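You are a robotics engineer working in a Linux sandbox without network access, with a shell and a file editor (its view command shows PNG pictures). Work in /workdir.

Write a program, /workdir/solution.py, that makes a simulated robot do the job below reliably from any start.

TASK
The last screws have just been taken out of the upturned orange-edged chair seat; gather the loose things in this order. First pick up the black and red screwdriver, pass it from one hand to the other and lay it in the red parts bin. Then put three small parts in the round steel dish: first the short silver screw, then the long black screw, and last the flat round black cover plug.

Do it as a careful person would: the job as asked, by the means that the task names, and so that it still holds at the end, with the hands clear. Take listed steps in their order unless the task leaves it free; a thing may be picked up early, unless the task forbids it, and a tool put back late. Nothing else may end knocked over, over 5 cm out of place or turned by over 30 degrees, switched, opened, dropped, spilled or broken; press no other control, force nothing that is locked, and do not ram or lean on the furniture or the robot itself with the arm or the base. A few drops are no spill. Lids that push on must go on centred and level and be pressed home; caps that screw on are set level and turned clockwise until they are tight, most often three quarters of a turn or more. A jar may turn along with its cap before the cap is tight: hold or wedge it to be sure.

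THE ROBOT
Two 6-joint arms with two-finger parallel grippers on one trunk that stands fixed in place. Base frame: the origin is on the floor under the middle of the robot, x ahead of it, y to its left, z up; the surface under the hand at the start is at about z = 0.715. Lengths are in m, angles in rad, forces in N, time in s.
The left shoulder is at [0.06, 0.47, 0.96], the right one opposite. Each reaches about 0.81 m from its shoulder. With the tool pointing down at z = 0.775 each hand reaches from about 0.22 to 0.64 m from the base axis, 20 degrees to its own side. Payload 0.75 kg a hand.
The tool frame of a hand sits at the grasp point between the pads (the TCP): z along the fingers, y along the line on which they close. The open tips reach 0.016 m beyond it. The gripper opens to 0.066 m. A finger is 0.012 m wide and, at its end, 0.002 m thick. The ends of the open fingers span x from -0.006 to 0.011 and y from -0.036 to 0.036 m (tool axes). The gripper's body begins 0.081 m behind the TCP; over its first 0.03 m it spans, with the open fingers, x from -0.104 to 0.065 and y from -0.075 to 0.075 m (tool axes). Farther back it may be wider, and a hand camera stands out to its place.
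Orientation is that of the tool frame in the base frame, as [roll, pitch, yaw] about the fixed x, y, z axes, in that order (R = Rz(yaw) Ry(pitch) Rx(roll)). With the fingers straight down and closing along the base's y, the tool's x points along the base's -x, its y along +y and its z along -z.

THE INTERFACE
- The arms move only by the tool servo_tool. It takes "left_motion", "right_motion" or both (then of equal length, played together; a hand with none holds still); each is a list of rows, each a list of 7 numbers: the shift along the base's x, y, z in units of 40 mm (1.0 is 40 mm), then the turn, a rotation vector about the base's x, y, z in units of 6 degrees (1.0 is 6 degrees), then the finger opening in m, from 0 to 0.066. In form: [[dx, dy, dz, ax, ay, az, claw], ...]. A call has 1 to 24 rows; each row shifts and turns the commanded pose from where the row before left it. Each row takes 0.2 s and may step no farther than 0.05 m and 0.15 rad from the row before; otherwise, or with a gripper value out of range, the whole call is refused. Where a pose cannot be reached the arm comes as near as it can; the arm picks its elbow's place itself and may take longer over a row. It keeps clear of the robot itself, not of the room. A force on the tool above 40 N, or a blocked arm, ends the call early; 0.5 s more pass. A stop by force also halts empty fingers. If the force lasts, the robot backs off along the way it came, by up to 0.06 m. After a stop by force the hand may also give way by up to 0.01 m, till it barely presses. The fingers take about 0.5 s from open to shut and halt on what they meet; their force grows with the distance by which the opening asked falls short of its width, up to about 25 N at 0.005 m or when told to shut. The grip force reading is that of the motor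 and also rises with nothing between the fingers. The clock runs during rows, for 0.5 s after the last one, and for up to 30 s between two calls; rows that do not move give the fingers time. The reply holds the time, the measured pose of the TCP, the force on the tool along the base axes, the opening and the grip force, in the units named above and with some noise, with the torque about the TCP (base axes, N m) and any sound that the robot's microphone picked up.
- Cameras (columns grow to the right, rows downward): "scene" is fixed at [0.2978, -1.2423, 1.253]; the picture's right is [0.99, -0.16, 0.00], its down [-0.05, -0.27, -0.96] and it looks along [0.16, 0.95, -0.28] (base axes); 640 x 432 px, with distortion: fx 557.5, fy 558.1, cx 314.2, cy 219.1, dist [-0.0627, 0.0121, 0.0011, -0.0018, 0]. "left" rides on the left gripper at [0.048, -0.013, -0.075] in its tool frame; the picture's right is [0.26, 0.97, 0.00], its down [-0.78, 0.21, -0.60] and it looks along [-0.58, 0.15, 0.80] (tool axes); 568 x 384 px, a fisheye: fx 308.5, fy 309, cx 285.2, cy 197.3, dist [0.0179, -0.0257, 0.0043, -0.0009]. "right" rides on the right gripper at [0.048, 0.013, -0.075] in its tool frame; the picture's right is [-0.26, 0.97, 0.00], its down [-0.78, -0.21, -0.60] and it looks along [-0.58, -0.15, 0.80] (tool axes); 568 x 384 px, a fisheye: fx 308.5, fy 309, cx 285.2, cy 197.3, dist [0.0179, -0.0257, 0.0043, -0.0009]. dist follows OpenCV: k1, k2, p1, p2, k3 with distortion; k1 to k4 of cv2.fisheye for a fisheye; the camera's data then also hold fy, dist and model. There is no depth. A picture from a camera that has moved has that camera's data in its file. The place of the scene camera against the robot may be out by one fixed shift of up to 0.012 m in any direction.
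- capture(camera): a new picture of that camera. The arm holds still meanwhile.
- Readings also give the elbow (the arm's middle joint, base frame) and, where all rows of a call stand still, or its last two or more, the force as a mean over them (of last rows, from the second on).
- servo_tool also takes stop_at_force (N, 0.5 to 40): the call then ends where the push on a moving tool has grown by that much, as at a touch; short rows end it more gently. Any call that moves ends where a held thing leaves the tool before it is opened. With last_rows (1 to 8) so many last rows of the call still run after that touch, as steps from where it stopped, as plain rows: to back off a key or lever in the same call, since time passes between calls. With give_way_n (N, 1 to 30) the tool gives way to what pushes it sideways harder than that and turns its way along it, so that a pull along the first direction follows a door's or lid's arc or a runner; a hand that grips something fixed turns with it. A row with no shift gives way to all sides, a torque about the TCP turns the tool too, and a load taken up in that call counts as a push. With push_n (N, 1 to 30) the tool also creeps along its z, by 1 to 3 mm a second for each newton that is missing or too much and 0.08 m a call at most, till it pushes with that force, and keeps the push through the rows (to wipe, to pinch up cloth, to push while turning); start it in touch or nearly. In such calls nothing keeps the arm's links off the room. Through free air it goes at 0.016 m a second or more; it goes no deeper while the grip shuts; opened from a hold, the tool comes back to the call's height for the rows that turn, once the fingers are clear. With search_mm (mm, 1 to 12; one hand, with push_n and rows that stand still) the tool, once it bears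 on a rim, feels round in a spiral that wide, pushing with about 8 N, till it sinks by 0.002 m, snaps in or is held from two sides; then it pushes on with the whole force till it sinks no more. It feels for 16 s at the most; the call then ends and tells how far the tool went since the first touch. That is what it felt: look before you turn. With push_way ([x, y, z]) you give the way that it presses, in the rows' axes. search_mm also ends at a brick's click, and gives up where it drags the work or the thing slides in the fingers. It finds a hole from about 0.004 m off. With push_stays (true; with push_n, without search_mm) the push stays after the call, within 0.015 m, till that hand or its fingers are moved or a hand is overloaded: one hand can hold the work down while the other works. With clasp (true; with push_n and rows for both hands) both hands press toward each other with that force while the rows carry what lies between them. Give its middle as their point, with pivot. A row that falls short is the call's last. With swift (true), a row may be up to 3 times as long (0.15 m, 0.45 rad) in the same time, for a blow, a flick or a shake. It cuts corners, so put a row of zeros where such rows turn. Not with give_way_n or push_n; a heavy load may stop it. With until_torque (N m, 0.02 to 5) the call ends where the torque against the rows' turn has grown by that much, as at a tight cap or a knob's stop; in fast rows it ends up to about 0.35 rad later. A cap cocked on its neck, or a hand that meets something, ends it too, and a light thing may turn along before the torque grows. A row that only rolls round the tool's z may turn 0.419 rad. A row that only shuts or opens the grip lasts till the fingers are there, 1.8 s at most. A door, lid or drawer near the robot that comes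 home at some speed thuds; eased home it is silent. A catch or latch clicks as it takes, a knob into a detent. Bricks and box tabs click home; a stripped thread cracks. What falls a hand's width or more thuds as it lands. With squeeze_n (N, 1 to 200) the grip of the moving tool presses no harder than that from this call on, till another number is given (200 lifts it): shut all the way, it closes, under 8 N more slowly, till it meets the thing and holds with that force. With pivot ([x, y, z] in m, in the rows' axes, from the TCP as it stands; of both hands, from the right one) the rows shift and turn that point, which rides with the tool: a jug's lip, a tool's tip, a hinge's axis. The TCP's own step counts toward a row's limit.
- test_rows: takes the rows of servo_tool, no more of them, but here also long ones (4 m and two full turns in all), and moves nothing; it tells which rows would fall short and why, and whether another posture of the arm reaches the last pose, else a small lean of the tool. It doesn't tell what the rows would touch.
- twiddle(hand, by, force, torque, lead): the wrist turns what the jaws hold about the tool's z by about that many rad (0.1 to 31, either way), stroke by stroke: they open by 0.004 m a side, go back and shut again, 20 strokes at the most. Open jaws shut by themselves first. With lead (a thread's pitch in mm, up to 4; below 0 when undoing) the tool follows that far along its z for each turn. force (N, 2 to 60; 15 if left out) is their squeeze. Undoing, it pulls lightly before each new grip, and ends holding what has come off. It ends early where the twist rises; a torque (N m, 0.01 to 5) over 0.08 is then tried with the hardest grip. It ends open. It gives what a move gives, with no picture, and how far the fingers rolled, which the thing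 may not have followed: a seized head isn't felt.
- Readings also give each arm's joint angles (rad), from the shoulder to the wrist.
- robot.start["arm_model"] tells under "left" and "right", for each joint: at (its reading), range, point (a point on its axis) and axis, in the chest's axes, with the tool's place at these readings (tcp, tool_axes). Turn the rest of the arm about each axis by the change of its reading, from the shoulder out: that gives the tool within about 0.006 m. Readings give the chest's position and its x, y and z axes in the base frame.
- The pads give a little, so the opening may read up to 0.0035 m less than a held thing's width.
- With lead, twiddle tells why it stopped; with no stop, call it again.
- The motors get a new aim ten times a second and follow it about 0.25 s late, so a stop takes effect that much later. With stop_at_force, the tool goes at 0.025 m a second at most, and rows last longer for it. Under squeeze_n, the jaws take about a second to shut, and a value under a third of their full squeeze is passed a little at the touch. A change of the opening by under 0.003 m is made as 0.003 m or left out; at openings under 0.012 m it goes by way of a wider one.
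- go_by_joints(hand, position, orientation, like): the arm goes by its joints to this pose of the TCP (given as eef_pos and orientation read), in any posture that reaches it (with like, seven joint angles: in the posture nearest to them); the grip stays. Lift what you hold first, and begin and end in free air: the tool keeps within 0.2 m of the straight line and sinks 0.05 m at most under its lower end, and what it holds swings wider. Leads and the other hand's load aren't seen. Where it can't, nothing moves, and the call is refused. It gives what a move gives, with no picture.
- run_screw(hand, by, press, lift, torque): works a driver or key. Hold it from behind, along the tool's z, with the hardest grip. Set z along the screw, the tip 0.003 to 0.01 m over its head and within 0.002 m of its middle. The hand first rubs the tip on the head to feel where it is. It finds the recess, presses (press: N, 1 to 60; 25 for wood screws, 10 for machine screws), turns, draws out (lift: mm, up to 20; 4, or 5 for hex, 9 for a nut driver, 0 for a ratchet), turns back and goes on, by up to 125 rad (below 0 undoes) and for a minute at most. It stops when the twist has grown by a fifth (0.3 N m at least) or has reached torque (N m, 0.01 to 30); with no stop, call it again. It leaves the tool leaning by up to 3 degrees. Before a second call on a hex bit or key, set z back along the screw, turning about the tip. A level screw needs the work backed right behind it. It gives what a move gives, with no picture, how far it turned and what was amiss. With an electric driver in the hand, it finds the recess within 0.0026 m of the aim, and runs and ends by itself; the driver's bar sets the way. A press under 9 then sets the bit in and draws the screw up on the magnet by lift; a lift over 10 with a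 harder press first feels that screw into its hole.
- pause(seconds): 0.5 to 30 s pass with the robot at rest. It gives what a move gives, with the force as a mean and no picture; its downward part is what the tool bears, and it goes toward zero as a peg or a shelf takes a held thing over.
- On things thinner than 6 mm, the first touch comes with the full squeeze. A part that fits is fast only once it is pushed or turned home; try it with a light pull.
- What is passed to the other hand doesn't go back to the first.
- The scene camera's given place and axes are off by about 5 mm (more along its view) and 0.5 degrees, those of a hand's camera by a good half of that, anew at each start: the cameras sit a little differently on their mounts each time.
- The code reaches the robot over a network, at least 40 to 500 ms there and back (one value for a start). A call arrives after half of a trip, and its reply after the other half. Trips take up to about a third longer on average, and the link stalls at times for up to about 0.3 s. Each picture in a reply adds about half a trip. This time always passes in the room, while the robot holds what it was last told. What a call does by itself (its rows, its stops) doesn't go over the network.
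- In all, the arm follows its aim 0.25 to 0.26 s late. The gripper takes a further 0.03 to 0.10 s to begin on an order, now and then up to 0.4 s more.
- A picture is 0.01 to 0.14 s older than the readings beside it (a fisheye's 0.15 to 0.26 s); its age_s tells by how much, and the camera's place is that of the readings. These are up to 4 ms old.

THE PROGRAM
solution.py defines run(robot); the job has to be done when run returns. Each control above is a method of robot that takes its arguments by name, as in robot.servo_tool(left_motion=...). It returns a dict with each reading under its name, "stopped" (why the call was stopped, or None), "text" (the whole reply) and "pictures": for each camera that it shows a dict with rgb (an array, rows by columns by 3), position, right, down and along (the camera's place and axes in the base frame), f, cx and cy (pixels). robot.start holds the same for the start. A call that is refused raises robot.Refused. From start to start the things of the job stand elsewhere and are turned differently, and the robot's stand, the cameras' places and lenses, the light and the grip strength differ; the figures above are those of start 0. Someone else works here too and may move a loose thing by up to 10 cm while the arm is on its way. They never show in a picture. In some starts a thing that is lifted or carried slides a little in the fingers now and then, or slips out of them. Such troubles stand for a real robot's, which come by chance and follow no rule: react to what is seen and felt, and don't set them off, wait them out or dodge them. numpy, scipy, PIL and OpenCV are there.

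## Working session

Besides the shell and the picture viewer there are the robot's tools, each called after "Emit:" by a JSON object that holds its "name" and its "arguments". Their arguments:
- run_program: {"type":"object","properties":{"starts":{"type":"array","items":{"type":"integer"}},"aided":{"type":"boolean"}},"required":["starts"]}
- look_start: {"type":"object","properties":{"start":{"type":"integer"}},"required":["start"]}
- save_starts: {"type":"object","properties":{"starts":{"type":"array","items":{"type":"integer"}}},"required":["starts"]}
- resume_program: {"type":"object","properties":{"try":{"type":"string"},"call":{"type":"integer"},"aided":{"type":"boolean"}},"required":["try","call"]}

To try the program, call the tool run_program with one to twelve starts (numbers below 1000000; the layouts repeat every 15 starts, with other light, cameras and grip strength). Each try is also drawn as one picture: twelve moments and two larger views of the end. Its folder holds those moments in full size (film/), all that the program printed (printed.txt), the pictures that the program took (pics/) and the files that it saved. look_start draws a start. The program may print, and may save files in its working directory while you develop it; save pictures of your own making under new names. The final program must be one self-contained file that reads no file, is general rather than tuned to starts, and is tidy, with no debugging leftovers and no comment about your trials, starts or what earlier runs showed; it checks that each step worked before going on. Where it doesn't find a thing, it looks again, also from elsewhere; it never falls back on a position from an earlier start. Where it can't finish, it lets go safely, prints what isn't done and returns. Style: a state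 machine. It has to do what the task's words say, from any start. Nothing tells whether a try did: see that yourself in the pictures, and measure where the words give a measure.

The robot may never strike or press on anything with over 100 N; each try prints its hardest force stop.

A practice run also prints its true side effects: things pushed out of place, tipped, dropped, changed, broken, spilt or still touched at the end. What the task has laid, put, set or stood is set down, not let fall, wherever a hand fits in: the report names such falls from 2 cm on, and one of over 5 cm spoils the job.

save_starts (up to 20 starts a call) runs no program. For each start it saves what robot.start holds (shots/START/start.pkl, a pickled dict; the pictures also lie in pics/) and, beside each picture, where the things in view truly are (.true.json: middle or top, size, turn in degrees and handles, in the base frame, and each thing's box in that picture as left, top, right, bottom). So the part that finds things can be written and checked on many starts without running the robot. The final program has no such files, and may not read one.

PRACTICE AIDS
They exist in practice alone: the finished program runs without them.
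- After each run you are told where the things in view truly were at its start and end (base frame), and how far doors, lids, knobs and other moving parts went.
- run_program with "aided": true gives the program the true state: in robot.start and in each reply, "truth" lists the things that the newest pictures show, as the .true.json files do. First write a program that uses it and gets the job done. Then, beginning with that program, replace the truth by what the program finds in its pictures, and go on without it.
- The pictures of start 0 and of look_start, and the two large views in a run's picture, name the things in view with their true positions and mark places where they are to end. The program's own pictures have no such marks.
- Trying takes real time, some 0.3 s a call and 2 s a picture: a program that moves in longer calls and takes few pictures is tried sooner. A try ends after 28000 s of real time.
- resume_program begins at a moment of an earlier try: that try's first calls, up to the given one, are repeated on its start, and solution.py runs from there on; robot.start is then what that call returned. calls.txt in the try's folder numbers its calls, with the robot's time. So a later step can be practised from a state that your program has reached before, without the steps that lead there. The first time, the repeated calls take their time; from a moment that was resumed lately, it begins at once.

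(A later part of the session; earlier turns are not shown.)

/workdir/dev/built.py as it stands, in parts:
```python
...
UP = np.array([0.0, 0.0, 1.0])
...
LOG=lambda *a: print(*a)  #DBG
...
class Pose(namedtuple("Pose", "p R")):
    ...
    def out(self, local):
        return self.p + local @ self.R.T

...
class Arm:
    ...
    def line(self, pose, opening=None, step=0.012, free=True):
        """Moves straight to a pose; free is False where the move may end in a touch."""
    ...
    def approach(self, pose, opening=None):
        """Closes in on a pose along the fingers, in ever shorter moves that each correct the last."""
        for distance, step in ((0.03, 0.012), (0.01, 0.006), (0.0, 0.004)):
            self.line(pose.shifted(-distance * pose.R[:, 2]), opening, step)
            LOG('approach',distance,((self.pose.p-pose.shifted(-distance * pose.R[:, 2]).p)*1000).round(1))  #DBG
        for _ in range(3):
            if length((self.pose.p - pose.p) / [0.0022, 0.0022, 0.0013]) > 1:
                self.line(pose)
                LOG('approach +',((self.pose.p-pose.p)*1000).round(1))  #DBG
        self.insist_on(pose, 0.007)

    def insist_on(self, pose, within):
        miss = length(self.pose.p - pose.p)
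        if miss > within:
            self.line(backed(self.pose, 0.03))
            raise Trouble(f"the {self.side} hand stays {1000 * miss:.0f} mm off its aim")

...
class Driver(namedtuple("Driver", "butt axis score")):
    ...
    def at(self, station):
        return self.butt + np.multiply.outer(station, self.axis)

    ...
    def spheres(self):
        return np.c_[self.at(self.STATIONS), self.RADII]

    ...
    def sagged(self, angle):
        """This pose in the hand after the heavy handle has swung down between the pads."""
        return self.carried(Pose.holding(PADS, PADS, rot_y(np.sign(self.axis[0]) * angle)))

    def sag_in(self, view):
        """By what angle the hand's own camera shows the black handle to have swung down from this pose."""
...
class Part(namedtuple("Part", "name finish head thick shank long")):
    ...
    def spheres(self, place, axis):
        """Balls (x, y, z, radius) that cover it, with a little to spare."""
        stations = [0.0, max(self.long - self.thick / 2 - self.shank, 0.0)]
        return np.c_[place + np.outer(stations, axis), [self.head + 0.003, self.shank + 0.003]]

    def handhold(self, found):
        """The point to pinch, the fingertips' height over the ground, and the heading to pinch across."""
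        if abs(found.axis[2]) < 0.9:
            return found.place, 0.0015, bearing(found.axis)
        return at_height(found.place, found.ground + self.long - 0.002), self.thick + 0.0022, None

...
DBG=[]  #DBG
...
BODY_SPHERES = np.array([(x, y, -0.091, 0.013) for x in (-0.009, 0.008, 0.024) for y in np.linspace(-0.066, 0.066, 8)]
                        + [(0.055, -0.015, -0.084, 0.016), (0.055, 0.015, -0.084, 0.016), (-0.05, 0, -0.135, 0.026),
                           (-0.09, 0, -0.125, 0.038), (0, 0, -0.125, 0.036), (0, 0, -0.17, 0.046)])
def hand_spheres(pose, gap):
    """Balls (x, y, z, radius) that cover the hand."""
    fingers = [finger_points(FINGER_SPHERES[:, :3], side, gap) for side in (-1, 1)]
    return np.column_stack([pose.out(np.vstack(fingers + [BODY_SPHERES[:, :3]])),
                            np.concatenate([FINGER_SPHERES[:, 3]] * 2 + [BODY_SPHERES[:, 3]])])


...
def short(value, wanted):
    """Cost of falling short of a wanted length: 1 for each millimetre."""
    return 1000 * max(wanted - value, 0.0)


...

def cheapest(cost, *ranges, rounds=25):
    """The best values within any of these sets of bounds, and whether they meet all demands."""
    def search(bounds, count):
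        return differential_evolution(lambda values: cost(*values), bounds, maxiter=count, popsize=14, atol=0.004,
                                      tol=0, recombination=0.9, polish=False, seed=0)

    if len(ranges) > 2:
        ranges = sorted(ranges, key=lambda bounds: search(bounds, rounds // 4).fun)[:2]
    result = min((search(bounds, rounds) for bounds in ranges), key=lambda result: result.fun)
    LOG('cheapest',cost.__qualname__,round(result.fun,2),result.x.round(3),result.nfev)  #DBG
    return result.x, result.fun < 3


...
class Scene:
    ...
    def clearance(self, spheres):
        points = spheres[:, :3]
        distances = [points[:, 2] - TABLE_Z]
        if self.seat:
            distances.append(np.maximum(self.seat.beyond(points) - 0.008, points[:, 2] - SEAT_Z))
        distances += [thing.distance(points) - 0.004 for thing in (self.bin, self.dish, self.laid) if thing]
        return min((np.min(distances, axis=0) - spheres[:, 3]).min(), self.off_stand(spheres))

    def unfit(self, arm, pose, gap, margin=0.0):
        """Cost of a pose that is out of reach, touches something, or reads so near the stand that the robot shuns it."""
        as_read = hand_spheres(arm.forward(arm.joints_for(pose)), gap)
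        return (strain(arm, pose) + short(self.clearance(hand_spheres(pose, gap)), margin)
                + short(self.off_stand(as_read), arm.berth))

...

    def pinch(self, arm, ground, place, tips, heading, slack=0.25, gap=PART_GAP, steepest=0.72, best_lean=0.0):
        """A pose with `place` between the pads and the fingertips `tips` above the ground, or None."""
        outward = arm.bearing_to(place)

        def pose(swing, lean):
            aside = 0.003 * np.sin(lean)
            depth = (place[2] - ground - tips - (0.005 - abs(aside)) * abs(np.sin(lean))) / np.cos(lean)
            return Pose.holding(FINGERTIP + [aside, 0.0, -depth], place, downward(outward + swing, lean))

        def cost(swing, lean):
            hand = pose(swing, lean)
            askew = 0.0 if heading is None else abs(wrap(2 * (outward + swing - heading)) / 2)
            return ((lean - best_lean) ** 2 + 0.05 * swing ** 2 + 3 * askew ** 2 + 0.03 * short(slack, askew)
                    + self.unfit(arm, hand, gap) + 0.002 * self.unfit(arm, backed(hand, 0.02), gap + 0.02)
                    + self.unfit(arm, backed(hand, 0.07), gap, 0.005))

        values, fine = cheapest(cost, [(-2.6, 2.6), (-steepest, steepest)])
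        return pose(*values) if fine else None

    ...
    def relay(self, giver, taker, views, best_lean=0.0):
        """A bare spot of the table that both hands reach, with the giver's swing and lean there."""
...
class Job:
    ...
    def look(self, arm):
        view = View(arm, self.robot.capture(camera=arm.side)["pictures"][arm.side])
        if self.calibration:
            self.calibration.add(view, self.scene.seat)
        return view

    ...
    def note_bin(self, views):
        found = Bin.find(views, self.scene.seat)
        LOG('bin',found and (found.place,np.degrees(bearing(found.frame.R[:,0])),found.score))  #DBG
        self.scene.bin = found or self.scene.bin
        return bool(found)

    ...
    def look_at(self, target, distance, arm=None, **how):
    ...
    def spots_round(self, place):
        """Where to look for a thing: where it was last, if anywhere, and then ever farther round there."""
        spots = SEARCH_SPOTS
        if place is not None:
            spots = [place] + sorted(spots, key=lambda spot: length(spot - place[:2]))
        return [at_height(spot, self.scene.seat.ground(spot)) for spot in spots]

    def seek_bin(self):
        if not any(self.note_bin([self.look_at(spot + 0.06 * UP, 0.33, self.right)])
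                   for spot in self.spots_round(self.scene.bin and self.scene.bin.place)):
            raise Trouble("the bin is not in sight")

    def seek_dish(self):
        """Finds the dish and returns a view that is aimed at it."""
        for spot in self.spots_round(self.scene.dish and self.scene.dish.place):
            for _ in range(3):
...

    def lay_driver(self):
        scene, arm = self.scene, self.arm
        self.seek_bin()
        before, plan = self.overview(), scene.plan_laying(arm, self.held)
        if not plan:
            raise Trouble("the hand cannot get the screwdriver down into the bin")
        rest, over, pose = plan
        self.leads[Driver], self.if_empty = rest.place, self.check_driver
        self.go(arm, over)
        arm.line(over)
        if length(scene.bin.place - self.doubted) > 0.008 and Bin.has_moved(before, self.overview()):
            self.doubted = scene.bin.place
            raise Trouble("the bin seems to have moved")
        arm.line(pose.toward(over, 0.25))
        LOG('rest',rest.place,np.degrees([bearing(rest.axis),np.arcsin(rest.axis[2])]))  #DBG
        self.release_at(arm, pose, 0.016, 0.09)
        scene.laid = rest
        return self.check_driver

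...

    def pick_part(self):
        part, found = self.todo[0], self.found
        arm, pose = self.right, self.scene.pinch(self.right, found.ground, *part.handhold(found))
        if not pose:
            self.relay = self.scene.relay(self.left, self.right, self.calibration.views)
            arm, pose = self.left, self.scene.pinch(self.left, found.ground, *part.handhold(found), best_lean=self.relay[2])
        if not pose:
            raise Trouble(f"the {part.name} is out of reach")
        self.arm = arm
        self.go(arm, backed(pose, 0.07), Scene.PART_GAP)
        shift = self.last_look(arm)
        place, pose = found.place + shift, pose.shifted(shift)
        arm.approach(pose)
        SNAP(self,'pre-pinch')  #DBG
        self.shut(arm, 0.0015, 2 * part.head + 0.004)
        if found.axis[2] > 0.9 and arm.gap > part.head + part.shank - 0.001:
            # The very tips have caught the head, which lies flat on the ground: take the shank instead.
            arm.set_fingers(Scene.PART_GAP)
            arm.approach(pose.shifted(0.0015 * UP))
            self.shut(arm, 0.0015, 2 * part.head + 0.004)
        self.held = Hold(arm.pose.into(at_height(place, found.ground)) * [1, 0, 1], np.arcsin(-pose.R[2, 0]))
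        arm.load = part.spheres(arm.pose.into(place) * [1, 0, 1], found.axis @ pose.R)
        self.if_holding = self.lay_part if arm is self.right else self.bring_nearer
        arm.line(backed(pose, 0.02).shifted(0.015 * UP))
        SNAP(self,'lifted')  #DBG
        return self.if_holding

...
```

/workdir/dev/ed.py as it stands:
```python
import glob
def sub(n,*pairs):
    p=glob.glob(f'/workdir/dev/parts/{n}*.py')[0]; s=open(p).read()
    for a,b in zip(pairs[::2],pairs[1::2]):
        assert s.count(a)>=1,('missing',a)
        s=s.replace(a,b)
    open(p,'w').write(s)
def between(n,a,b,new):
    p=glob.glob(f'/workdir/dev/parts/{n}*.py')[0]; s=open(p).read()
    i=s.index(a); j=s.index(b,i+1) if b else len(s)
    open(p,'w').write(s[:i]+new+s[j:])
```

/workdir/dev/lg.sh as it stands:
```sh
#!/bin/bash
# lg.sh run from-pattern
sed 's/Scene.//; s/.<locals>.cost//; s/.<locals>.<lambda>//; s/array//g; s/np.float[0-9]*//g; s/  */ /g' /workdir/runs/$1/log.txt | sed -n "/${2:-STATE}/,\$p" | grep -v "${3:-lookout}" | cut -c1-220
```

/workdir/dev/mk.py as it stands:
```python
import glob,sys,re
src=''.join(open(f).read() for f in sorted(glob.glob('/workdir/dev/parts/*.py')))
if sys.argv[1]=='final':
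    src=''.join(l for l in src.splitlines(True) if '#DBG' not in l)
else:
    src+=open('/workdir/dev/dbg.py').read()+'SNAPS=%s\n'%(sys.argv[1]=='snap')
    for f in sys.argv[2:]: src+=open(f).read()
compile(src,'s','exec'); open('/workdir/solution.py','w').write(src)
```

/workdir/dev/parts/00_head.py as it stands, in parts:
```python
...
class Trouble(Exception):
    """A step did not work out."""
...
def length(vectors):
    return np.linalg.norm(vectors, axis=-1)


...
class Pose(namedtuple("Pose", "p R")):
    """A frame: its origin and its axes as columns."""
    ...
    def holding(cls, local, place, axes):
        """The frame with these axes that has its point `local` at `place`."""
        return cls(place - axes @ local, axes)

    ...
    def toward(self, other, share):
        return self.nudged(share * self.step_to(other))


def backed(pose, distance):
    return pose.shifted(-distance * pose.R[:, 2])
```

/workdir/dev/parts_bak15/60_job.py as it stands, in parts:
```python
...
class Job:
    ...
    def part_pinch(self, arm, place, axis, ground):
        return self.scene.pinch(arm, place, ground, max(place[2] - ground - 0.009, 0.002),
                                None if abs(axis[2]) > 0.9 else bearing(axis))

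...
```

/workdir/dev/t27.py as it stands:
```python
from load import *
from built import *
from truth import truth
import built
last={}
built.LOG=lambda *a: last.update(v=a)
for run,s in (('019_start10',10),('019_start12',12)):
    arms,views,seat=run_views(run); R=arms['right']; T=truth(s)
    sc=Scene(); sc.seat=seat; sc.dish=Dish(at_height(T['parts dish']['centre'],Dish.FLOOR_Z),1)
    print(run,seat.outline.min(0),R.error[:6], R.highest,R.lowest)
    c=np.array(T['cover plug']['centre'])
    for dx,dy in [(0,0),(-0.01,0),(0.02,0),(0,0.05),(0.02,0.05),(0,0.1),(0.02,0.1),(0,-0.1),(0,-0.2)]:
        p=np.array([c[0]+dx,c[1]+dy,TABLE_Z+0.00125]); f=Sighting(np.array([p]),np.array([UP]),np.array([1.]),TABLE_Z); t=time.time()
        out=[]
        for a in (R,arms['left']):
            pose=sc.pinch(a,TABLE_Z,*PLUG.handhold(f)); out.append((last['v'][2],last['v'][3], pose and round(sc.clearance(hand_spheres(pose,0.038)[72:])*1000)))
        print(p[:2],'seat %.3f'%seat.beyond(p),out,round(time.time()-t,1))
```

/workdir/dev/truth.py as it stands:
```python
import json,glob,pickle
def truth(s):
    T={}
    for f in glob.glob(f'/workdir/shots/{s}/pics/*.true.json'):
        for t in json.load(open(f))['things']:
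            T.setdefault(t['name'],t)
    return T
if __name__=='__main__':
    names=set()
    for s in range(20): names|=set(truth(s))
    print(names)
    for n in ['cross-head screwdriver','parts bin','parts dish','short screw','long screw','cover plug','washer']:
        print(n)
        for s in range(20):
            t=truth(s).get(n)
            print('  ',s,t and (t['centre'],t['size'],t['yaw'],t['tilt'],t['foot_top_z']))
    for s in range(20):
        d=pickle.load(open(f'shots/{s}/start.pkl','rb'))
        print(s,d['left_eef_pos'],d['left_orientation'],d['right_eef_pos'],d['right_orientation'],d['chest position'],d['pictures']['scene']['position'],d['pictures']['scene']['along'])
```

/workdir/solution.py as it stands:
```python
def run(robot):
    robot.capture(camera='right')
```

```bash
cd /workdir/dev; export OMP_NUM_THREADS=1; cp -r parts parts_bak23; cat > e9.py <<'EOF'
from ed import *
sub('10','''        for _ in range(3):
            if length((self.pose.p - pose.p) / [0.0022, 0.0022, 0.0013]) > 1:
                self.line(pose)
                LOG('approach +',((self.pose.p-pose.p)*1000).round(1))  #DBG
        self.insist_on(pose, 0.007)
''','''        for _ in range(3):
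            before = self.pose.p
            if length((before - pose.p) / [0.0022, 0.0022, 0.0013]) < 1:
                break
            self.line(pose)
            LOG('approach +',((self.pose.p-pose.p)*1000).round(1))  #DBG
            if length(self.pose.p - before) < 0.2 * length(before - pose.p) - 0.0005:
                break
        self.insist_on(pose, 0.007)
''','''        if miss > within:
            self.line(''','''        if miss > within:
            self.berth += 0.003
            self.line(''')
sub('50','def cheapest(cost, *ranges, rounds=25):','def cheapest(cost, *ranges, rounds=25, limit=3.0):',
 'return result.x, result.fun < 3','return result.x, result.fun < limit',
 'steepest=0.72, best_lean=0.0):','steepest=0.72, best_lean=0.0, limit=3.0):',
 '''                    + self.unfit(arm, backed(hand, 0.07), gap, 0.005))

        values, fine = cheapest(cost, [(-2.6, 2.6), (-steepest, steepest)])''',
 '''                    + self.unfit(arm, backed(hand, 0.07), gap, 0.005)
                    + 0.1 * short(self.clearance(hand_spheres(hand, gap)[-len(BODY_SPHERES):]), arm.berth))

        values, fine = cheapest(cost, [(-2.6, 2.6), (-steepest, steepest)], limit=limit)''')
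sub('60','''    def pick_part(self):
        part, found = self.todo[0], self.found
        arm, pose = self.right, self.scene.pinch(self.right, found.ground, *part.handhold(found))
        if not pose:
            self.relay = self.scene.relay(self.left, self.right, self.calibration.views)
            arm, pose = self.left, self.scene.pinch(self.left, found.ground, *part.handhold(found), best_lean=self.relay[2])
        if not pose:
            raise Trouble(f"the {part.name} is out of reach")
        self.arm = arm
''','''    def part_pinch(self):
        """The hand and its pose: the right one if that comes easy, else the left one, else the right one at a stretch."""
        for arm, limit in ((self.right, 1.1), (self.left, 3.0), (self.right, 3.0)):
            if arm is self.left:
                self.relay = self.scene.relay(self.left, self.right, self.calibration.views)
            pose = self.scene.pinch(arm, self.found.ground, *self.todo[0].handhold(self.found), limit=limit,
                                    best_lean=self.relay[2] if arm is self.left else 0.0)
            if pose:
                return arm, pose
        raise Trouble(f"the {self.todo[0].name} is out of reach")

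    def pick_part(self):
        part, found = self.todo[0], self.found
        arm, pose = self.part_pinch()
        self.arm = arm
''','''    def lay_driver(self):
        scene, arm = self.scene, self.arm
        self.seek_bin()
''','''    def note_sag(self, view):
        """By what angle the handle has swung down in the right hand; the hand's ways allow for it from here on."""
        sag = self.held.sag_in(view)
        LOG('sag',sag)  #DBG
        self.right.load = np.vstack([self.held.spheres(), self.held.sagged(sag).spheres()[::-1]])
        return sag

    def lay_driver(self):
        """Sets the butt on the bin's floor; if the handle has sagged, the hand then sinks on an arc round the butt."""
        scene, arm = self.scene, self.arm
        self.note_sag(self.seek_bin())
''','''        arm.line(pose.toward(over, 0.25))
''','''        butt = pose.out(self.held.at(Driver.STATIONS[0]))
        arc = [Pose.holding(self.held.sagged(angle).at(Driver.STATIONS[0]), butt, pose.R)
               for angle in np.arange(self.note_sag(self.look(arm)), 0.08, -0.15)]
        arm.line([*arc, pose][0].toward(over, 0.25))
        for step in arc:
            arm.line(step, step=0.004, free=False)
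            LOG('arc err',(arm.pose.p-step.p)*1000)  #DBG
''','''    def seek_bin(self):
        if not any(self.note_bin([self.look_at(spot + 0.06 * UP, 0.33, self.right)])
                   for spot in self.spots_round(self.scene.bin and self.scene.bin.place)):
            raise Trouble("the bin is not in sight")
''','''    def seek_bin(self):
        """Finds the bin and returns the view that shows it."""
        for spot in self.spots_round(self.scene.bin and self.scene.bin.place):
            view = self.look_at(spot + 0.06 * UP, 0.33, self.right)
            if self.note_bin([view]):
                return view
        raise Trouble("the bin is not in sight")
''')
EOF
python e9.py && python t27.py
```

```text
019_start10 [0.318 0.032] [-0.0003  0.0011  0.003   0.0068 -0.0118 -0.0297] [3.0343 1.2017 3.0867 3.0343 2.1791 3.0343] [-3.0343 -1.7951  0.45   -3.0343  0.05   -3.0343]
[ 0.222 -0.02 ] seat 0.164 [(np.float64(0.16), array([-0.944, -0.338]), 10), (np.float64(0.2), array([ 1.259, -0.296]), 9)] 0.9
[ 0.212 -0.02 ] seat 0.171 [(np.float64(0.23), array([-1.131, -0.411]), 10), (np.float64(0.22), array([-1.279,  0.375]), 9)] 0.9
[ 0.242 -0.02 ] seat 0.150 [(np.float64(0.03), array([-0.559, -0.134]), 9), (np.float64(0.1), array([-1.038,  0.213]), 9)] 1.1
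[0.222 0.03 ] seat 0.131 [(np.float64(0.19), array([1.237, 0.34 ]), 9), (np.float64(0.14), array([ 0.752, -0.34 ]), 9)] 0.9
[0.242 0.03 ] seat 0.115 [(np.float64(0.12), array([-1.197, -0.115]), 10), (np.float64(0.03), array([ 0.568, -0.12 ]), 9)] 1.0
[0.222 0.08 ] seat 0.108 [(np.float64(0.41), array([-1.866, -0.358]), 9), (np.float64(0.14), array([ 0.579, -0.346]), 9)] 1.1
[0.242 0.08 ] seat 0.090 [(np.float64(0.2), array([0.946, 0.292]), 9), (np.float64(0.03), array([ 0.529, -0.117]), 9)] 1.0
[ 0.222 -0.12 ] seat 0.243 [(np.float64(0.15), array([-0.512, -0.366]), 9), (np.float64(0.44), array([-1.005,  0.467]), 9)] 1.0
[ 0.222 -0.22 ] seat 0.334 [(np.float64(0.14), array([-0.61 , -0.348]), 10), (np.float64(45.87), array([-0.499,  0.72 ]), None)] 1.1
019_start12 [ 0.286 -0.   ] [-0.0312 -0.0109  0.0092  0.1001  0.0024 -0.0499] [3.0343 1.2017 3.0867 3.0343 2.1791 3.0343] [-3.0343 -1.7951  0.45   -3.0343  0.05   -3.0343]
[0.229 0.05 ] seat 0.070 [(np.float64(4.04), array([1.053, 0.47 ]), None), (np.float64(0.36), array([ 1.188, -0.205]), 7)] 0.9
[0.219 0.05 ] seat 0.079 [(np.float64(2.83), array([-1.935, -0.554]), -1), (np.float64(0.42), array([ 0.541, -0.406]), 7)] 1.0
[0.249 0.05 ] seat 0.052 [(np.float64(0.8), array([-0.88, -0.14]), 14), (np.float64(0.09), array([ 1.312, -0.05 ]), 9)] 1.0
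[0.229 0.1  ] seat 0.058 [(np.float64(29.69), array([1.023, 0.432]), None), (np.float64(0.39), array([ 1.183, -0.208]), 6)] 1.1
[0.249 0.1  ] seat 0.039 [(np.float64(35.81), array([0.661, 0.72 ]), None), (np.float64(3.06), array([ 1.233, -0.013]), None)] 1.2
[0.229 0.15 ] seat 0.057 [(np.float64(45.59), array([0.665, 0.427]), None), (np.float64(12.72), array([-2.165,  0.189]), None)] 1.0
[0.249 0.15 ] seat 0.037 [(np.float64(46.67), array([0.175, 0.348]), None), (np.float64(6.82), array([ 1.037, -0.002]), None)] 1.2
[ 0.229 -0.05 ] seat 0.134 [(np.float64(0.15), array([-1.004, -0.323]), 9), (np.float64(0.15), array([-1.127,  0.301]), 9)] 0.8
[ 0.229 -0.15 ] seat 0.219 [(np.float64(0.11), array([-0.536, -0.311]), 13), (np.float64(0.61), array([-0.811,  0.584]), 9)] 0.9
```

```bash
cd /workdir/dev; export OMP_NUM_THREADS=1; python - <<'EOF'
from ed import *
sub('60','''        """The hand and its pose: the right one if that comes easy, else the left one, else the right one at a stretch."""
        for arm, limit in ((self.right, 1.1), (self.left, 3.0), (self.right, 3.0)):''','''        """The hand to take the part, and its pose; an easy pose goes before a tight one, then right before left."""
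        for limit, arm in itertools.product((1.1, 4.0), (self.right, self.left)):''')
EOF
python mk.py log; wc -l ../solution.py
```

```text
1852 ../solution.py
```

Emit:
{"name": "run_program", "arguments": {"starts": [42]}}

```text
start 42: the program ran to its end; ended at 466 s after 161 calls; force stops 0; side effects: none; picture: runs/024_start42/film.png
truly, at the start (base frame, m): cross-head screwdriver middle [0.534, 0.268, 0.808], turned -172.0 degrees; parts bin middle [0.602, -0.271, 0.777], turned -171.0 degrees; short screw middle [0.368, 0.2, 0.802], turned -90.0 degrees; parts dish middle [0.39, -0.213, 0.727], turned -55.0 degrees; long screw middle [0.387, 0.08, 0.8], turned -90.0 degrees; cover plug middle [0.229, 0.05, 0.719], turned 177.0 degrees; front left wheel pair middle [0.35, 0.918, 0.964], turned to 0.0 degrees (shut 0.0, open 360.0); castor middle [0.373, 0.934, 0.965], turned -70.0 degrees; front right castor hole middle [0.587, 0.903, 0.981], turned to 0.0 degrees (shut 0.0, open 360.0); washer middle [0.268, -0.25, 0.716], turned -90.0 degrees; castor middle [0.293, 1.025, 0.965], turned -120.0 degrees; front right wheel pair middle [0.266, 1.032, 0.964], turned to 0.0 degrees (shut 0.0, open 360.0)
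truly, at the end (base frame, m): cross-head screwdriver middle [0.615, -0.299, 0.791], turned -83.0 degrees; parts bin middle [0.602, -0.27, 0.778], turned -171.0 degrees; short screw middle [0.401, -0.195, 0.727], turned -119.0 degrees; parts dish middle [0.39, -0.213, 0.727], turned -55.0 degrees; long screw middle [0.374, -0.217, 0.724], turned -24.0 degrees; cover plug middle [0.404, -0.227, 0.723], turned 157.0 degrees; washer middle [0.268, -0.25, 0.716], turned -90.0 degrees; seat plate middle [0.595, -0.635, 0.746], turned -90.0 degrees; tilt tension knob middle [0.647, -0.635, 0.764], turned to 0.0 degrees (shut 0.0, open 720.0); chair seat middle [0.552, 0.21, 0.763], turned -90.0 degrees; front right armrest hole middle [0.326, 0.104, 0.787], slid to -0.0 (shut 0.0, open 0.0)
truly, parts that move: front left wheel pair turns from 0 (shut) to 360 (open) degrees: 0 at the start, 0 to 0 on the way, 0 at the end; front right castor hole turns from 0 (shut) to 360 (open) degrees: 0 at the start, 0 to 0 on the way, 0 at the end; front right wheel pair turns from 0 (shut) to 360 (open) degrees: 0 at the start, 0 to 0 on the way, 0 at the end; front left armrest hole slides from 0 (shut) to 0 (open) mm: -0 at the start, -0 to -0 on the way, -0 at the end; tilt tension knob turns from 0 (shut) to 720 (open) degrees: 0 at the start, 0 to 0 on the way, 0 at the end; front right armrest hole slides from 0 (shut) to 0 (open) mm: -0 at the start, -0 to -0 on the way, -0 at the end; front left plate hole slides from 0 (shut) to 0 (open) mm: -0 at the start, -0 to -0 on the way, -0 at the end; front right plate hole slides from 0 (shut) to 0 (open) mm: -0 at the start, -0 to -0 on the way, -0 at the end
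pick_part: the left fingers shut to 0 mm, which is no proper hold
All put away.
```

```bash
cd /workdir/dev; ./lg.sh 024_start42 "STATE lay_driver" "lookout\|dish" | cut -c1-170 | sed -n '1,16p;72,130p'
```

```text
[44 155] STATE lay_driver
[47 165] bin (([ 0.6058, -0.2677, 0.715 ]), (-171.03895699766252), (0.9662620492681185))
[47 165] sag 0.030728498978181692
[48 165] cheapest plan_laying 0.0 [ 1.023 0.004 0.156 -0.016 0.02 0. 0.243] 5684
[51 196] bin change 0
[52 196] sag 0.01355348577055758
[53 200] rest [ 0.6156 -0.2955 0.7922] [-81.9769 34.8254]
[54 204] release err [-0.5581 -0.2717 -0.062 ]
[56 209] STATE check_driver
[58 214] bin (([ 0.6021, -0.267 , 0.715 ]), (-170.04240238559956), (0.9180867544539117))
[58 214] handle area 2060
[58 214] STATE find_part
[61 222] sight [(([0.3667, 0.2014, 0.797 ]), ([0., 0., 1.]), (0.92))]
[63 226] sight [(([0.37 , 0.2047, 0.797 ]), ([0., 0., 1.]), (0.95))]
[63 226] joined [0.3681 0.2027 0.809 ] [-0. -0. -1.] 0.8988089853431702
[63 226] STATE pick_part
[135 404] gap left 0.0
[137 409] TROUBLE the left fingers shut to 0 mm, which is no proper hold
[137 409] STATE recover
[138 410] STATE find_part
[142 423] sight [(([ 0.2904, -0.0247, 0.7162]), ([0., 0., 1.]), (0.98))]
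[144 426] sight [(([ 0.2889, -0.0244, 0.7162]), ([0., 0., 1.]), (0.93))]
[144 426] joined [ 0.2896 -0.0246 0.7162] [0. 0. 1.] 0.9185979937835529
[144 426] STATE pick_part
[144 426] cheapest pinch 0.0 [0.002 0.005] 252
[146 430] shift [ 0.5811 -0.1459 0. ] 1
[147 433] approach 0.03 [0.2 0.7 4.6]
[148 435] approach 0.01 [-1.6 -2. -1. ]
[149 437] approach 0.0 [-0.3 0.9 0.6]
[150 440] gap right 0.0147
[151 442] STATE lay_part
[156 453] release err [0.4216 0.274 0.4104]
[158 458] STATE check_part
[160 461] contents 367 765 391
[160 461] STATE finish
[161 466] END cpu 130 [([ 4.4, 0.6, -4.3, -10. , -16.6, -8.2, -3.1, 1.6, -0.6, -0.4, 2.8, 2.5, -0.9]), ([-30.5, -8. , 7.9, 99.8, 1.6, -49.6, 3.1, -1.6, 0. , -2.1, -0.7, -
```

```bash
cd /workdir/dev; ./lg.sh 024_start42 "STATE lay_driver" "lookout\|dish" | cut -c1-170 | sed -n '17,72p'; cat calls.py; python calls.py 024_start42 128:138 2>&1 | tail -12
```

```text
[63 226] cheapest pinch 53.09 [0. 0.72] 728
[63 226] cheapest relay 0.05 [ 0.33 -0.033 0.214 0.227] 1512
[63 226] cheapest pinch 0.0 [-0.007 0.212] 196
[65 232] shift [-0.0139 0.1341 0. ] 1
[66 235] approach 0.03 [ 0.5 -0.3 4.8]
[67 237] approach 0.01 [-0.7 1.5 -0.8]
[68 239] approach 0.0 [ 0.4 0.1 -0.1]
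[69 242] gap left 0.0123
[70 244] STATE bring_nearer
[72 248] room 0.075917564
[75 255] release err [1.0923 1.1463 0.4695]
[77 260] STATE find_part
[81 272] sight [(([ 0.3334, -0.0339, 0.717 ]), ([0., 0., 1.]), (0.97)), (([0.2326, 0.0462, 0.7215]), ([-0.47, 0.82, -0.32]), (0.67))]
[83 276] sight [(([ 0.3322, -0.035 , 0.729 ]), ([-0., -0., -1.]), (0.97))]
[83 276] joined [ 0.3319 -0.0347 0.729 ] [-0. -0. -1.] 0.9522761508904131
[83 276] STATE pick_part
[83 276] cheapest pinch 0.0 [0.001 0.003] 252
[85 280] shift [ 0.3245 -0.1233 0. ] 1
[86 283] approach 0.03 [-0.4 -0.5 0.2]
[87 285] approach 0.01 [-1.4 -2. -1.8]
[88 287] approach 0.0 [-0.2 1.1 0.4]
[89 290] gap right 0.0123
[90 292] STATE lay_part
[95 302] release err [ 0.7702 -0.2003 0.5863]
[97 307] STATE check_part
[99 310] contents 0 156 156
[99 310] STATE find_part
[101 314] sight [(([0.3785, 0.082 , 0.8019]), ([ 0.98, 0. , -0.2 ]), (0.95))]
[103 318] sight [(([0.3785, 0.0794, 0.8019]), ([ 0.97, 0.17, -0.2 ]), (0.94))]
[103 318] joined [0.3785 0.0818 0.8019] [ 0.9806 0. -0.1961] 0.9367038061179387
[103 318] STATE pick_part
[103 318] cheapest pinch 0.57 [-0.867 0.558] 308
[105 323] shift [-1.7124 -0.2507 0. ] 1
[106 326] approach 0.03 [ 0.3 -1.4 -0.6]
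[107 328] approach 0.01 [0.2 0.2 0. ]
[108 330] approach 0.0 [ 0.4 -0.7 0.2]
[109 334] gap right 0.0126
[110 336] STATE lay_part
[116 354] release err [-0.5296 -0.5108 0.4067]
[118 359] STATE check_part
[121 366] contents 156 367 228
[121 366] STATE find_part
[123 371] sight [(([0.229 , 0.0524, 0.7162]), ([0., 0., 1.]), (0.98))]
[125 375] sight [(([0.2291, 0.0528, 0.7162]), ([0., 0., 1.]), (0.97))]
[125 375] joined [0.229 0.0526 0.7162] [0. 0. 1.] 0.969770304072487
[125 375] STATE pick_part
[125 375] cheapest pinch 4.3 [1.056 0.464] 616
[125 375] cheapest relay 0.05 [ 0.33 -0.032 0.241 0.221] 1456
[125 375] cheapest pinch 0.5 [ 1.183 -0.205] 588
[129 391] shift [ 0.1458 -0.494 0. ] 1
[130 394] approach 0.03 [ 1.1 -0.6 1. ]
[131 396] approach 0.01 [ 0.9 -0.1 0.4]
[132 398] approach 0.0 [-1.7 1.4 -1.5]
[133 399] approach + [-1. 0. -1.7]
[134 401] approach + [-0.1 0.5 -1.1]
[135 404] gap left 0.0
import pickle,sys,numpy as np
np.set_printoptions(precision=3,suppress=True,linewidth=200)
d=pickle.load(open(f'/workdir/runs/{sys.argv[1]}/dump.pkl','rb'))
for n,side,kw,r in eval("d['calls'][%s]"%sys.argv[2]):
    print(n,side[0],len(kw[side+'_motion']),r[side+'_eef_pos'],r[side+'_contact_force'],np.delete(r[side+'_joint angles'],2),r[side+'_finger_gap'])
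```

Emit:
{"name": "run_program", "arguments": {"starts": [27]}}

```text
start 27: the program ran to its end; ended at 548 s after 210 calls; force stops 0; side effects: none; picture: runs/025_start27/film.png
truly, at the start (base frame, m): cross-head screwdriver middle [0.534, 0.268, 0.808], turned -172.0 degrees; parts bin middle [0.602, -0.271, 0.777], turned -171.0 degrees; short screw middle [0.368, 0.2, 0.802], turned -90.0 degrees; parts dish middle [0.39, -0.213, 0.727], turned -55.0 degrees; long screw middle [0.387, 0.08, 0.8], turned -90.0 degrees; cover plug middle [0.229, 0.05, 0.719], turned 177.0 degrees; front left wheel pair middle [0.35, 0.918, 0.964], turned to 0.0 degrees (shut 0.0, open 360.0); castor middle [0.373, 0.933, 0.965], turned -70.0 degrees; front right castor hole middle [0.587, 0.903, 0.981], turned to 0.0 degrees (shut 0.0, open 360.0); castor middle [0.293, 1.025, 0.965], turned -120.0 degrees; front right wheel pair middle [0.266, 1.032, 0.964], turned to 0.0 degrees (shut 0.0, open 360.0); washer middle [0.268, -0.25, 0.716], turned -90.0 degrees
truly, at the end (base frame, m): cross-head screwdriver middle [0.624, -0.304, 0.792], turned -82.0 degrees; parts bin middle [0.602, -0.27, 0.778], turned -171.0 degrees; short screw middle [0.411, -0.198, 0.724], turned 150.0 degrees; parts dish middle [0.39, -0.213, 0.727], turned -55.0 degrees; long screw middle [0.391, -0.224, 0.724], turned -31.0 degrees; cover plug middle [0.377, -0.197, 0.723], turned -165.0 degrees; washer middle [0.268, -0.25, 0.716], turned -90.0 degrees; seat plate middle [0.595, -0.635, 0.746], turned -90.0 degrees; tilt tension knob middle [0.647, -0.635, 0.764], turned to 0.0 degrees (shut 0.0, open 720.0); chair seat middle [0.552, 0.21, 0.763],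 turned -90.0 degrees
truly, parts that move: front left wheel pair turns from 0 (shut) to 360 (open) degrees: 0 at the start, 0 to 0 on the way, 0 at the end; front right castor hole turns from 0 (shut) to 360 (open) degrees: 0 at the start, 0 to 0 on the way, 0 at the end; front right wheel pair turns from 0 (shut) to 360 (open) degrees: 0 at the start, 0 to 0 on the way, 0 at the end; front left armrest hole slides from 0 (shut) to 0 (open) mm: -0 at the start, -0 to -0 on the way, -0 at the end; tilt tension knob turns from 0 (shut) to 720 (open) degrees: 0 at the start, 0 to 0 on the way, 0 at the end; front right armrest hole slides from 0 (shut) to 0 (open) mm: -0 at the start, -0 to -0 on the way, -0 at the end; front left plate hole slides from 0 (shut) to 0 (open) mm: -0 at the start, -0 to -0 on the way, -0 at the end; front right plate hole slides from 0 (shut) to 0 (open) mm: -0 at the start, -0 to -0 on the way, -0 at the end
pick_part: the right fingers shut to 0 mm, which is no proper hold
lay_part: the right arm stopped short (stopped in row 6 (right hand): the held thing left the tool; the commanded pose is now the measured one)
check_part: the cover plug is not in the dish
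All put away.
```

```bash
cd /workdir/dev; ./lg.sh 025_start27 "STATE lay_driver" "lookout\|dish" | cut -c1-170 > o1.txt; sed -n '1,16p' o1.txt; n=$(grep -n "STATE find_part" o1.txt | sed -n 4p | cut -d: -f1); sed -n "$n,\$p" o1.txt
```

```text
[47 152] STATE lay_driver
[50 162] bin (([ 0.6077, -0.2696, 0.715 ]), (-171.65327596004806), (0.9600262123197904))
[50 162] sag 0.029864252640186807
[51 162] cheapest plan_laying 0.01 [1.029 0.009 0.156 0.009 0.02 0. 0.291] 6272
[54 190] bin change 0
[55 190] sag 0.20641165547033258
[57 197] arc err [ 0.8714 -0.9975 3.8623]
[57 197] rest [ 0.6201 -0.2971 0.7922] [-81.1612 34.8313]
[58 199] release err [ 0.9151 -2.1669 4.5298]
[60 204] STATE check_driver
[62 209] bin (([ 0.6035, -0.2683, 0.715 ]), (-170.0964129567672), (0.9183594878213152))
[62 209] handle area 2309
[62 209] STATE find_part
[65 217] sight [(([0.3682, 0.2006, 0.797 ]), ([0., 0., 1.]), (0.94))]
[67 220] sight [(([0.3713, 0.2041, 0.797 ]), ([0., 0., 1.]), (0.96))]
[67 220] joined [0.3696 0.2021 0.809 ] [-0. -0. -1.] 0.9178304465149559
[129 369] STATE find_part
[131 373] sight [(([0.2303, 0.0518, 0.7162]), ([0., 0., 1.]), (0.99))]
[133 377] sight [(([0.2299, 0.0516, 0.7162]), ([0., 0., 1.]), (0.98))]
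[133 377] joined [0.2301 0.0517 0.7162] [0. 0. 1.] 0.9795358302242079
[133 377] STATE pick_part
[133 377] cheapest pinch 4.11 [1.058 0.464] 588
[133 377] cheapest relay 0.05 [ 0.33 -0.034 0.123 0.222] 1400
[133 377] cheapest pinch 0.44 [ 1.181 -0.2 ] 644
[137 392] shift [0.4959 0.0312 0. ] 1
[138 395] approach 0.03 [ 0.2 -0.9 0.2]
[139 397] approach 0.01 [ 0.4 1.4 -0.5]
[140 399] approach 0.0 [ 0.4 -0.2 1.1]
[141 402] gap left 0.0147
[142 404] STATE bring_nearer
[144 408] room 0.07628193
[147 415] release err [ 0.1928 -2.9051 1.7411]
[149 420] STATE find_part
[153 432] sight [(([ 0.3306, -0.0378, 0.7162]), ([0., 0., 1.]), (0.96)), (([ 0.1805, -0.0091, 0.7228]), ([-0., -0., -1.]), (0.75))]
[155 435] sight [(([ 0.3305, -0.0374, 0.7162]), ([0., 0., 1.]), (0.95))]
[155 435] joined [ 0.3305 -0.0376 0.7162] [0. 0. 1.] 0.9536743613706522
[155 435] STATE pick_part
[155 435] cheapest pinch 0.0 [0.001 0.003] 252
[157 438] shift [-0.3219 -0.0173 0. ] 1
[158 441] approach 0.03 [-0. 0.5 4.9]
[159 444] approach 0.01 [-1.5 -0.8 -1.1]
[160 446] approach 0.0 [ 0.5 -1.7 -0. ]
[161 448] gap right 0.0
[163 453] TROUBLE the right fingers shut to 0 mm, which is no proper hold
[163 453] STATE recover
[164 454] STATE find_part
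[166 457] sight [(([ 0.3646, -0.103 , 0.7162]), ([0., 0., 1.]), (0.98))]
[168 461] sight [(([ 0.364 , -0.1028, 0.7162]), ([0., 0., 1.]), (0.94))]
[168 461] joined [ 0.3643 -0.1029 0.7162] [0. 0. 1.] 0.951067096171049
[168 461] STATE pick_part
[168 461] cheapest pinch 0.0 [0.01 0.011] 252
[170 464] shift [ 0.2892 -0.0215 0. ] 1
[171 467] approach 0.03 [-0.1 1.1 4.3]
[172 470] approach 0.01 [-0.8 -1.5 -0.9]
[173 471] approach 0.0 [1. 0.2 0.8]
[174 475] gap right 0.0147
[175 477] STATE lay_part
[176 480] !! stopped in row 6 (right hand): the held thing left the tool; the commanded pose is now the measured one ["right joints allow a turn about the tool's z of: [2
[176 480] TROUBLE the right arm stopped short (stopped in row 6 (right hand): the held thing left the tool; the commanded pose is now the measured one)
[176 480] STATE recover
[180 489] STATE check_part
[182 492] contents 259 326 0
[182 492] STATE recover
[183 494] STATE find_part
[185 496] sight []
[187 499] sight []
[189 503] sight [(([ 0.3813, -0.0633, 0.7162]), ([0., 0., 1.]), (0.95))]
[191 507] sight [(([ 0.3814, -0.064 , 0.7162]), ([0., 0., 1.]), (0.96))]
[191 507] joined [ 0.3813 -0.0636 0.7162] [0. 0. 1.] 0.9458390680079898
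[191 507] STATE pick_part
[191 507] cheapest pinch 0.0 [ 0.001 -0.002] 224
[193 510] shift [0.45 0.412 0. ] 1
[194 513] approach 0.03 [-0.3 0.3 5.1]
[195 516] approach 0.01 [-1.5 -1.4 -2.4]
[196 517] approach 0.0 [2.8 2.5 2.9]
[197 519] approach + [-1.1 -1.3 -1.3]
[198 520] approach + [-0.5 0.3 -1. ]
[199 524] gap right 0.0147
[200 525] STATE lay_part
[205 535] release err [ 0.9795 -0.0336 1.2865]
[207 540] STATE check_part
[209 543] contents 259 719 405
[209 543] STATE finish
[210 548] END cpu 121 [([ 6.1, 0.3, -5.1, -9.8, -15.1, -5.8, -2.5, 2.6, -0.8, 2.1, 2.4, 0.1, -0.3]), ([-33.3, -8.5, 8.4, 100.5, 1.9, -48.5, 2.5, -2.6, -0.5, -1.3, -0.1, -
```

```bash
cd /workdir/dev; sed -n '155,164p' ../runs/025_start27/calls.txt | cut -c1-150; cat > ../solution.py <<'EOF'
def run(robot):
    r = robot.capture(camera="right")
    print([(t['name'], t['centre']) for t in r.get('truth', []) if 'plug' in t['name']])
EOF
```

```text
155 435.3 s capture
156 438.4 s servo_tool
157 438.6 s capture
158 441.3 s servo_tool
159 443.6 s servo_tool
160 445.5 s servo_tool
161 448.4 s servo_tool
162 450.5 s servo_tool
163 452.8 s servo_tool
164 454.0 s pause
```

Emit:
{"name": "resume_program", "arguments": {"try": "025_start27", "call": 160, "aided": true}}

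```text
start 27: the program ran to its end; ended at 446 s after 1 calls; force stops 0; side effects: none; picture: runs/026_start27/film.png
truly, at the start (base frame, m): cross-head screwdriver middle [0.534, 0.268, 0.808], turned -172.0 degrees; parts bin middle [0.602, -0.271, 0.777], turned -171.0 degrees; short screw middle [0.368, 0.2, 0.802], turned -90.0 degrees; parts dish middle [0.39, -0.213, 0.727], turned -55.0 degrees; long screw middle [0.387, 0.08, 0.8], turned -90.0 degrees; cover plug middle [0.229, 0.05, 0.719], turned 177.0 degrees; front left wheel pair middle [0.35, 0.918, 0.964], turned to 0.0 degrees (shut 0.0, open 360.0); castor middle [0.373, 0.933, 0.965], turned -70.0 degrees; front right castor hole middle [0.587, 0.903, 0.981], turned to 0.0 degrees (shut 0.0, open 360.0); castor middle [0.293, 1.025, 0.965], turned -120.0 degrees; front right wheel pair middle [0.266, 1.032, 0.964], turned to 0.0 degrees (shut 0.0, open 360.0); washer middle [0.268, -0.25, 0.716], turned -90.0 degrees
truly, at the end (base frame, m): cross-head screwdriver middle [0.624, -0.304, 0.792], turned -82.0 degrees; parts bin middle [0.602, -0.27, 0.778], turned -171.0 degrees; short screw middle [0.411, -0.198, 0.724], turned 150.0 degrees; parts dish middle [0.39, -0.213, 0.727], turned -55.0 degrees; long screw middle [0.391, -0.224, 0.724], turned -31.0 degrees; cover plug middle [0.363, -0.104, 0.719], turned 117.0 degrees; washer middle [0.268, -0.25, 0.716], turned -90.0 degrees; front left armrest hole middle [0.326, 0.316, 0.787], slid to -0.0 (shut 0.0, open 0.0); chair seat middle [0.552, 0.21, 0.763], turned -90.0 degrees
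truly, parts that move: front left wheel pair turns from 0 (shut) to 360 (open) degrees: 0 at the start, 0 to 0 on the way, 0 at the end; front right castor hole turns from 0 (shut) to 360 (open) degrees: 0 at the start, 0 to 0 on the way, 0 at the end; front right wheel pair turns from 0 (shut) to 360 (open) degrees: 0 at the start, 0 to 0 on the way, 0 at the end; front left armrest hole slides from 0 (shut) to 0 (open) mm: -0 at the start, -0 to -0 on the way, -0 at the end; tilt tension knob turns from 0 (shut) to 720 (open) degrees: 0 at the start, 0 to 0 on the way, 0 at the end; swivel seat turns from 0 (shut) to 360 (open) degrees: 0 at the start, 0 to 0 on the way, 0 at the end
[('cover plug', [0.363, -0.104, 0.719])]
```

```bash
cd /workdir/dev; python mk.py log
```

```text
(no output)
```

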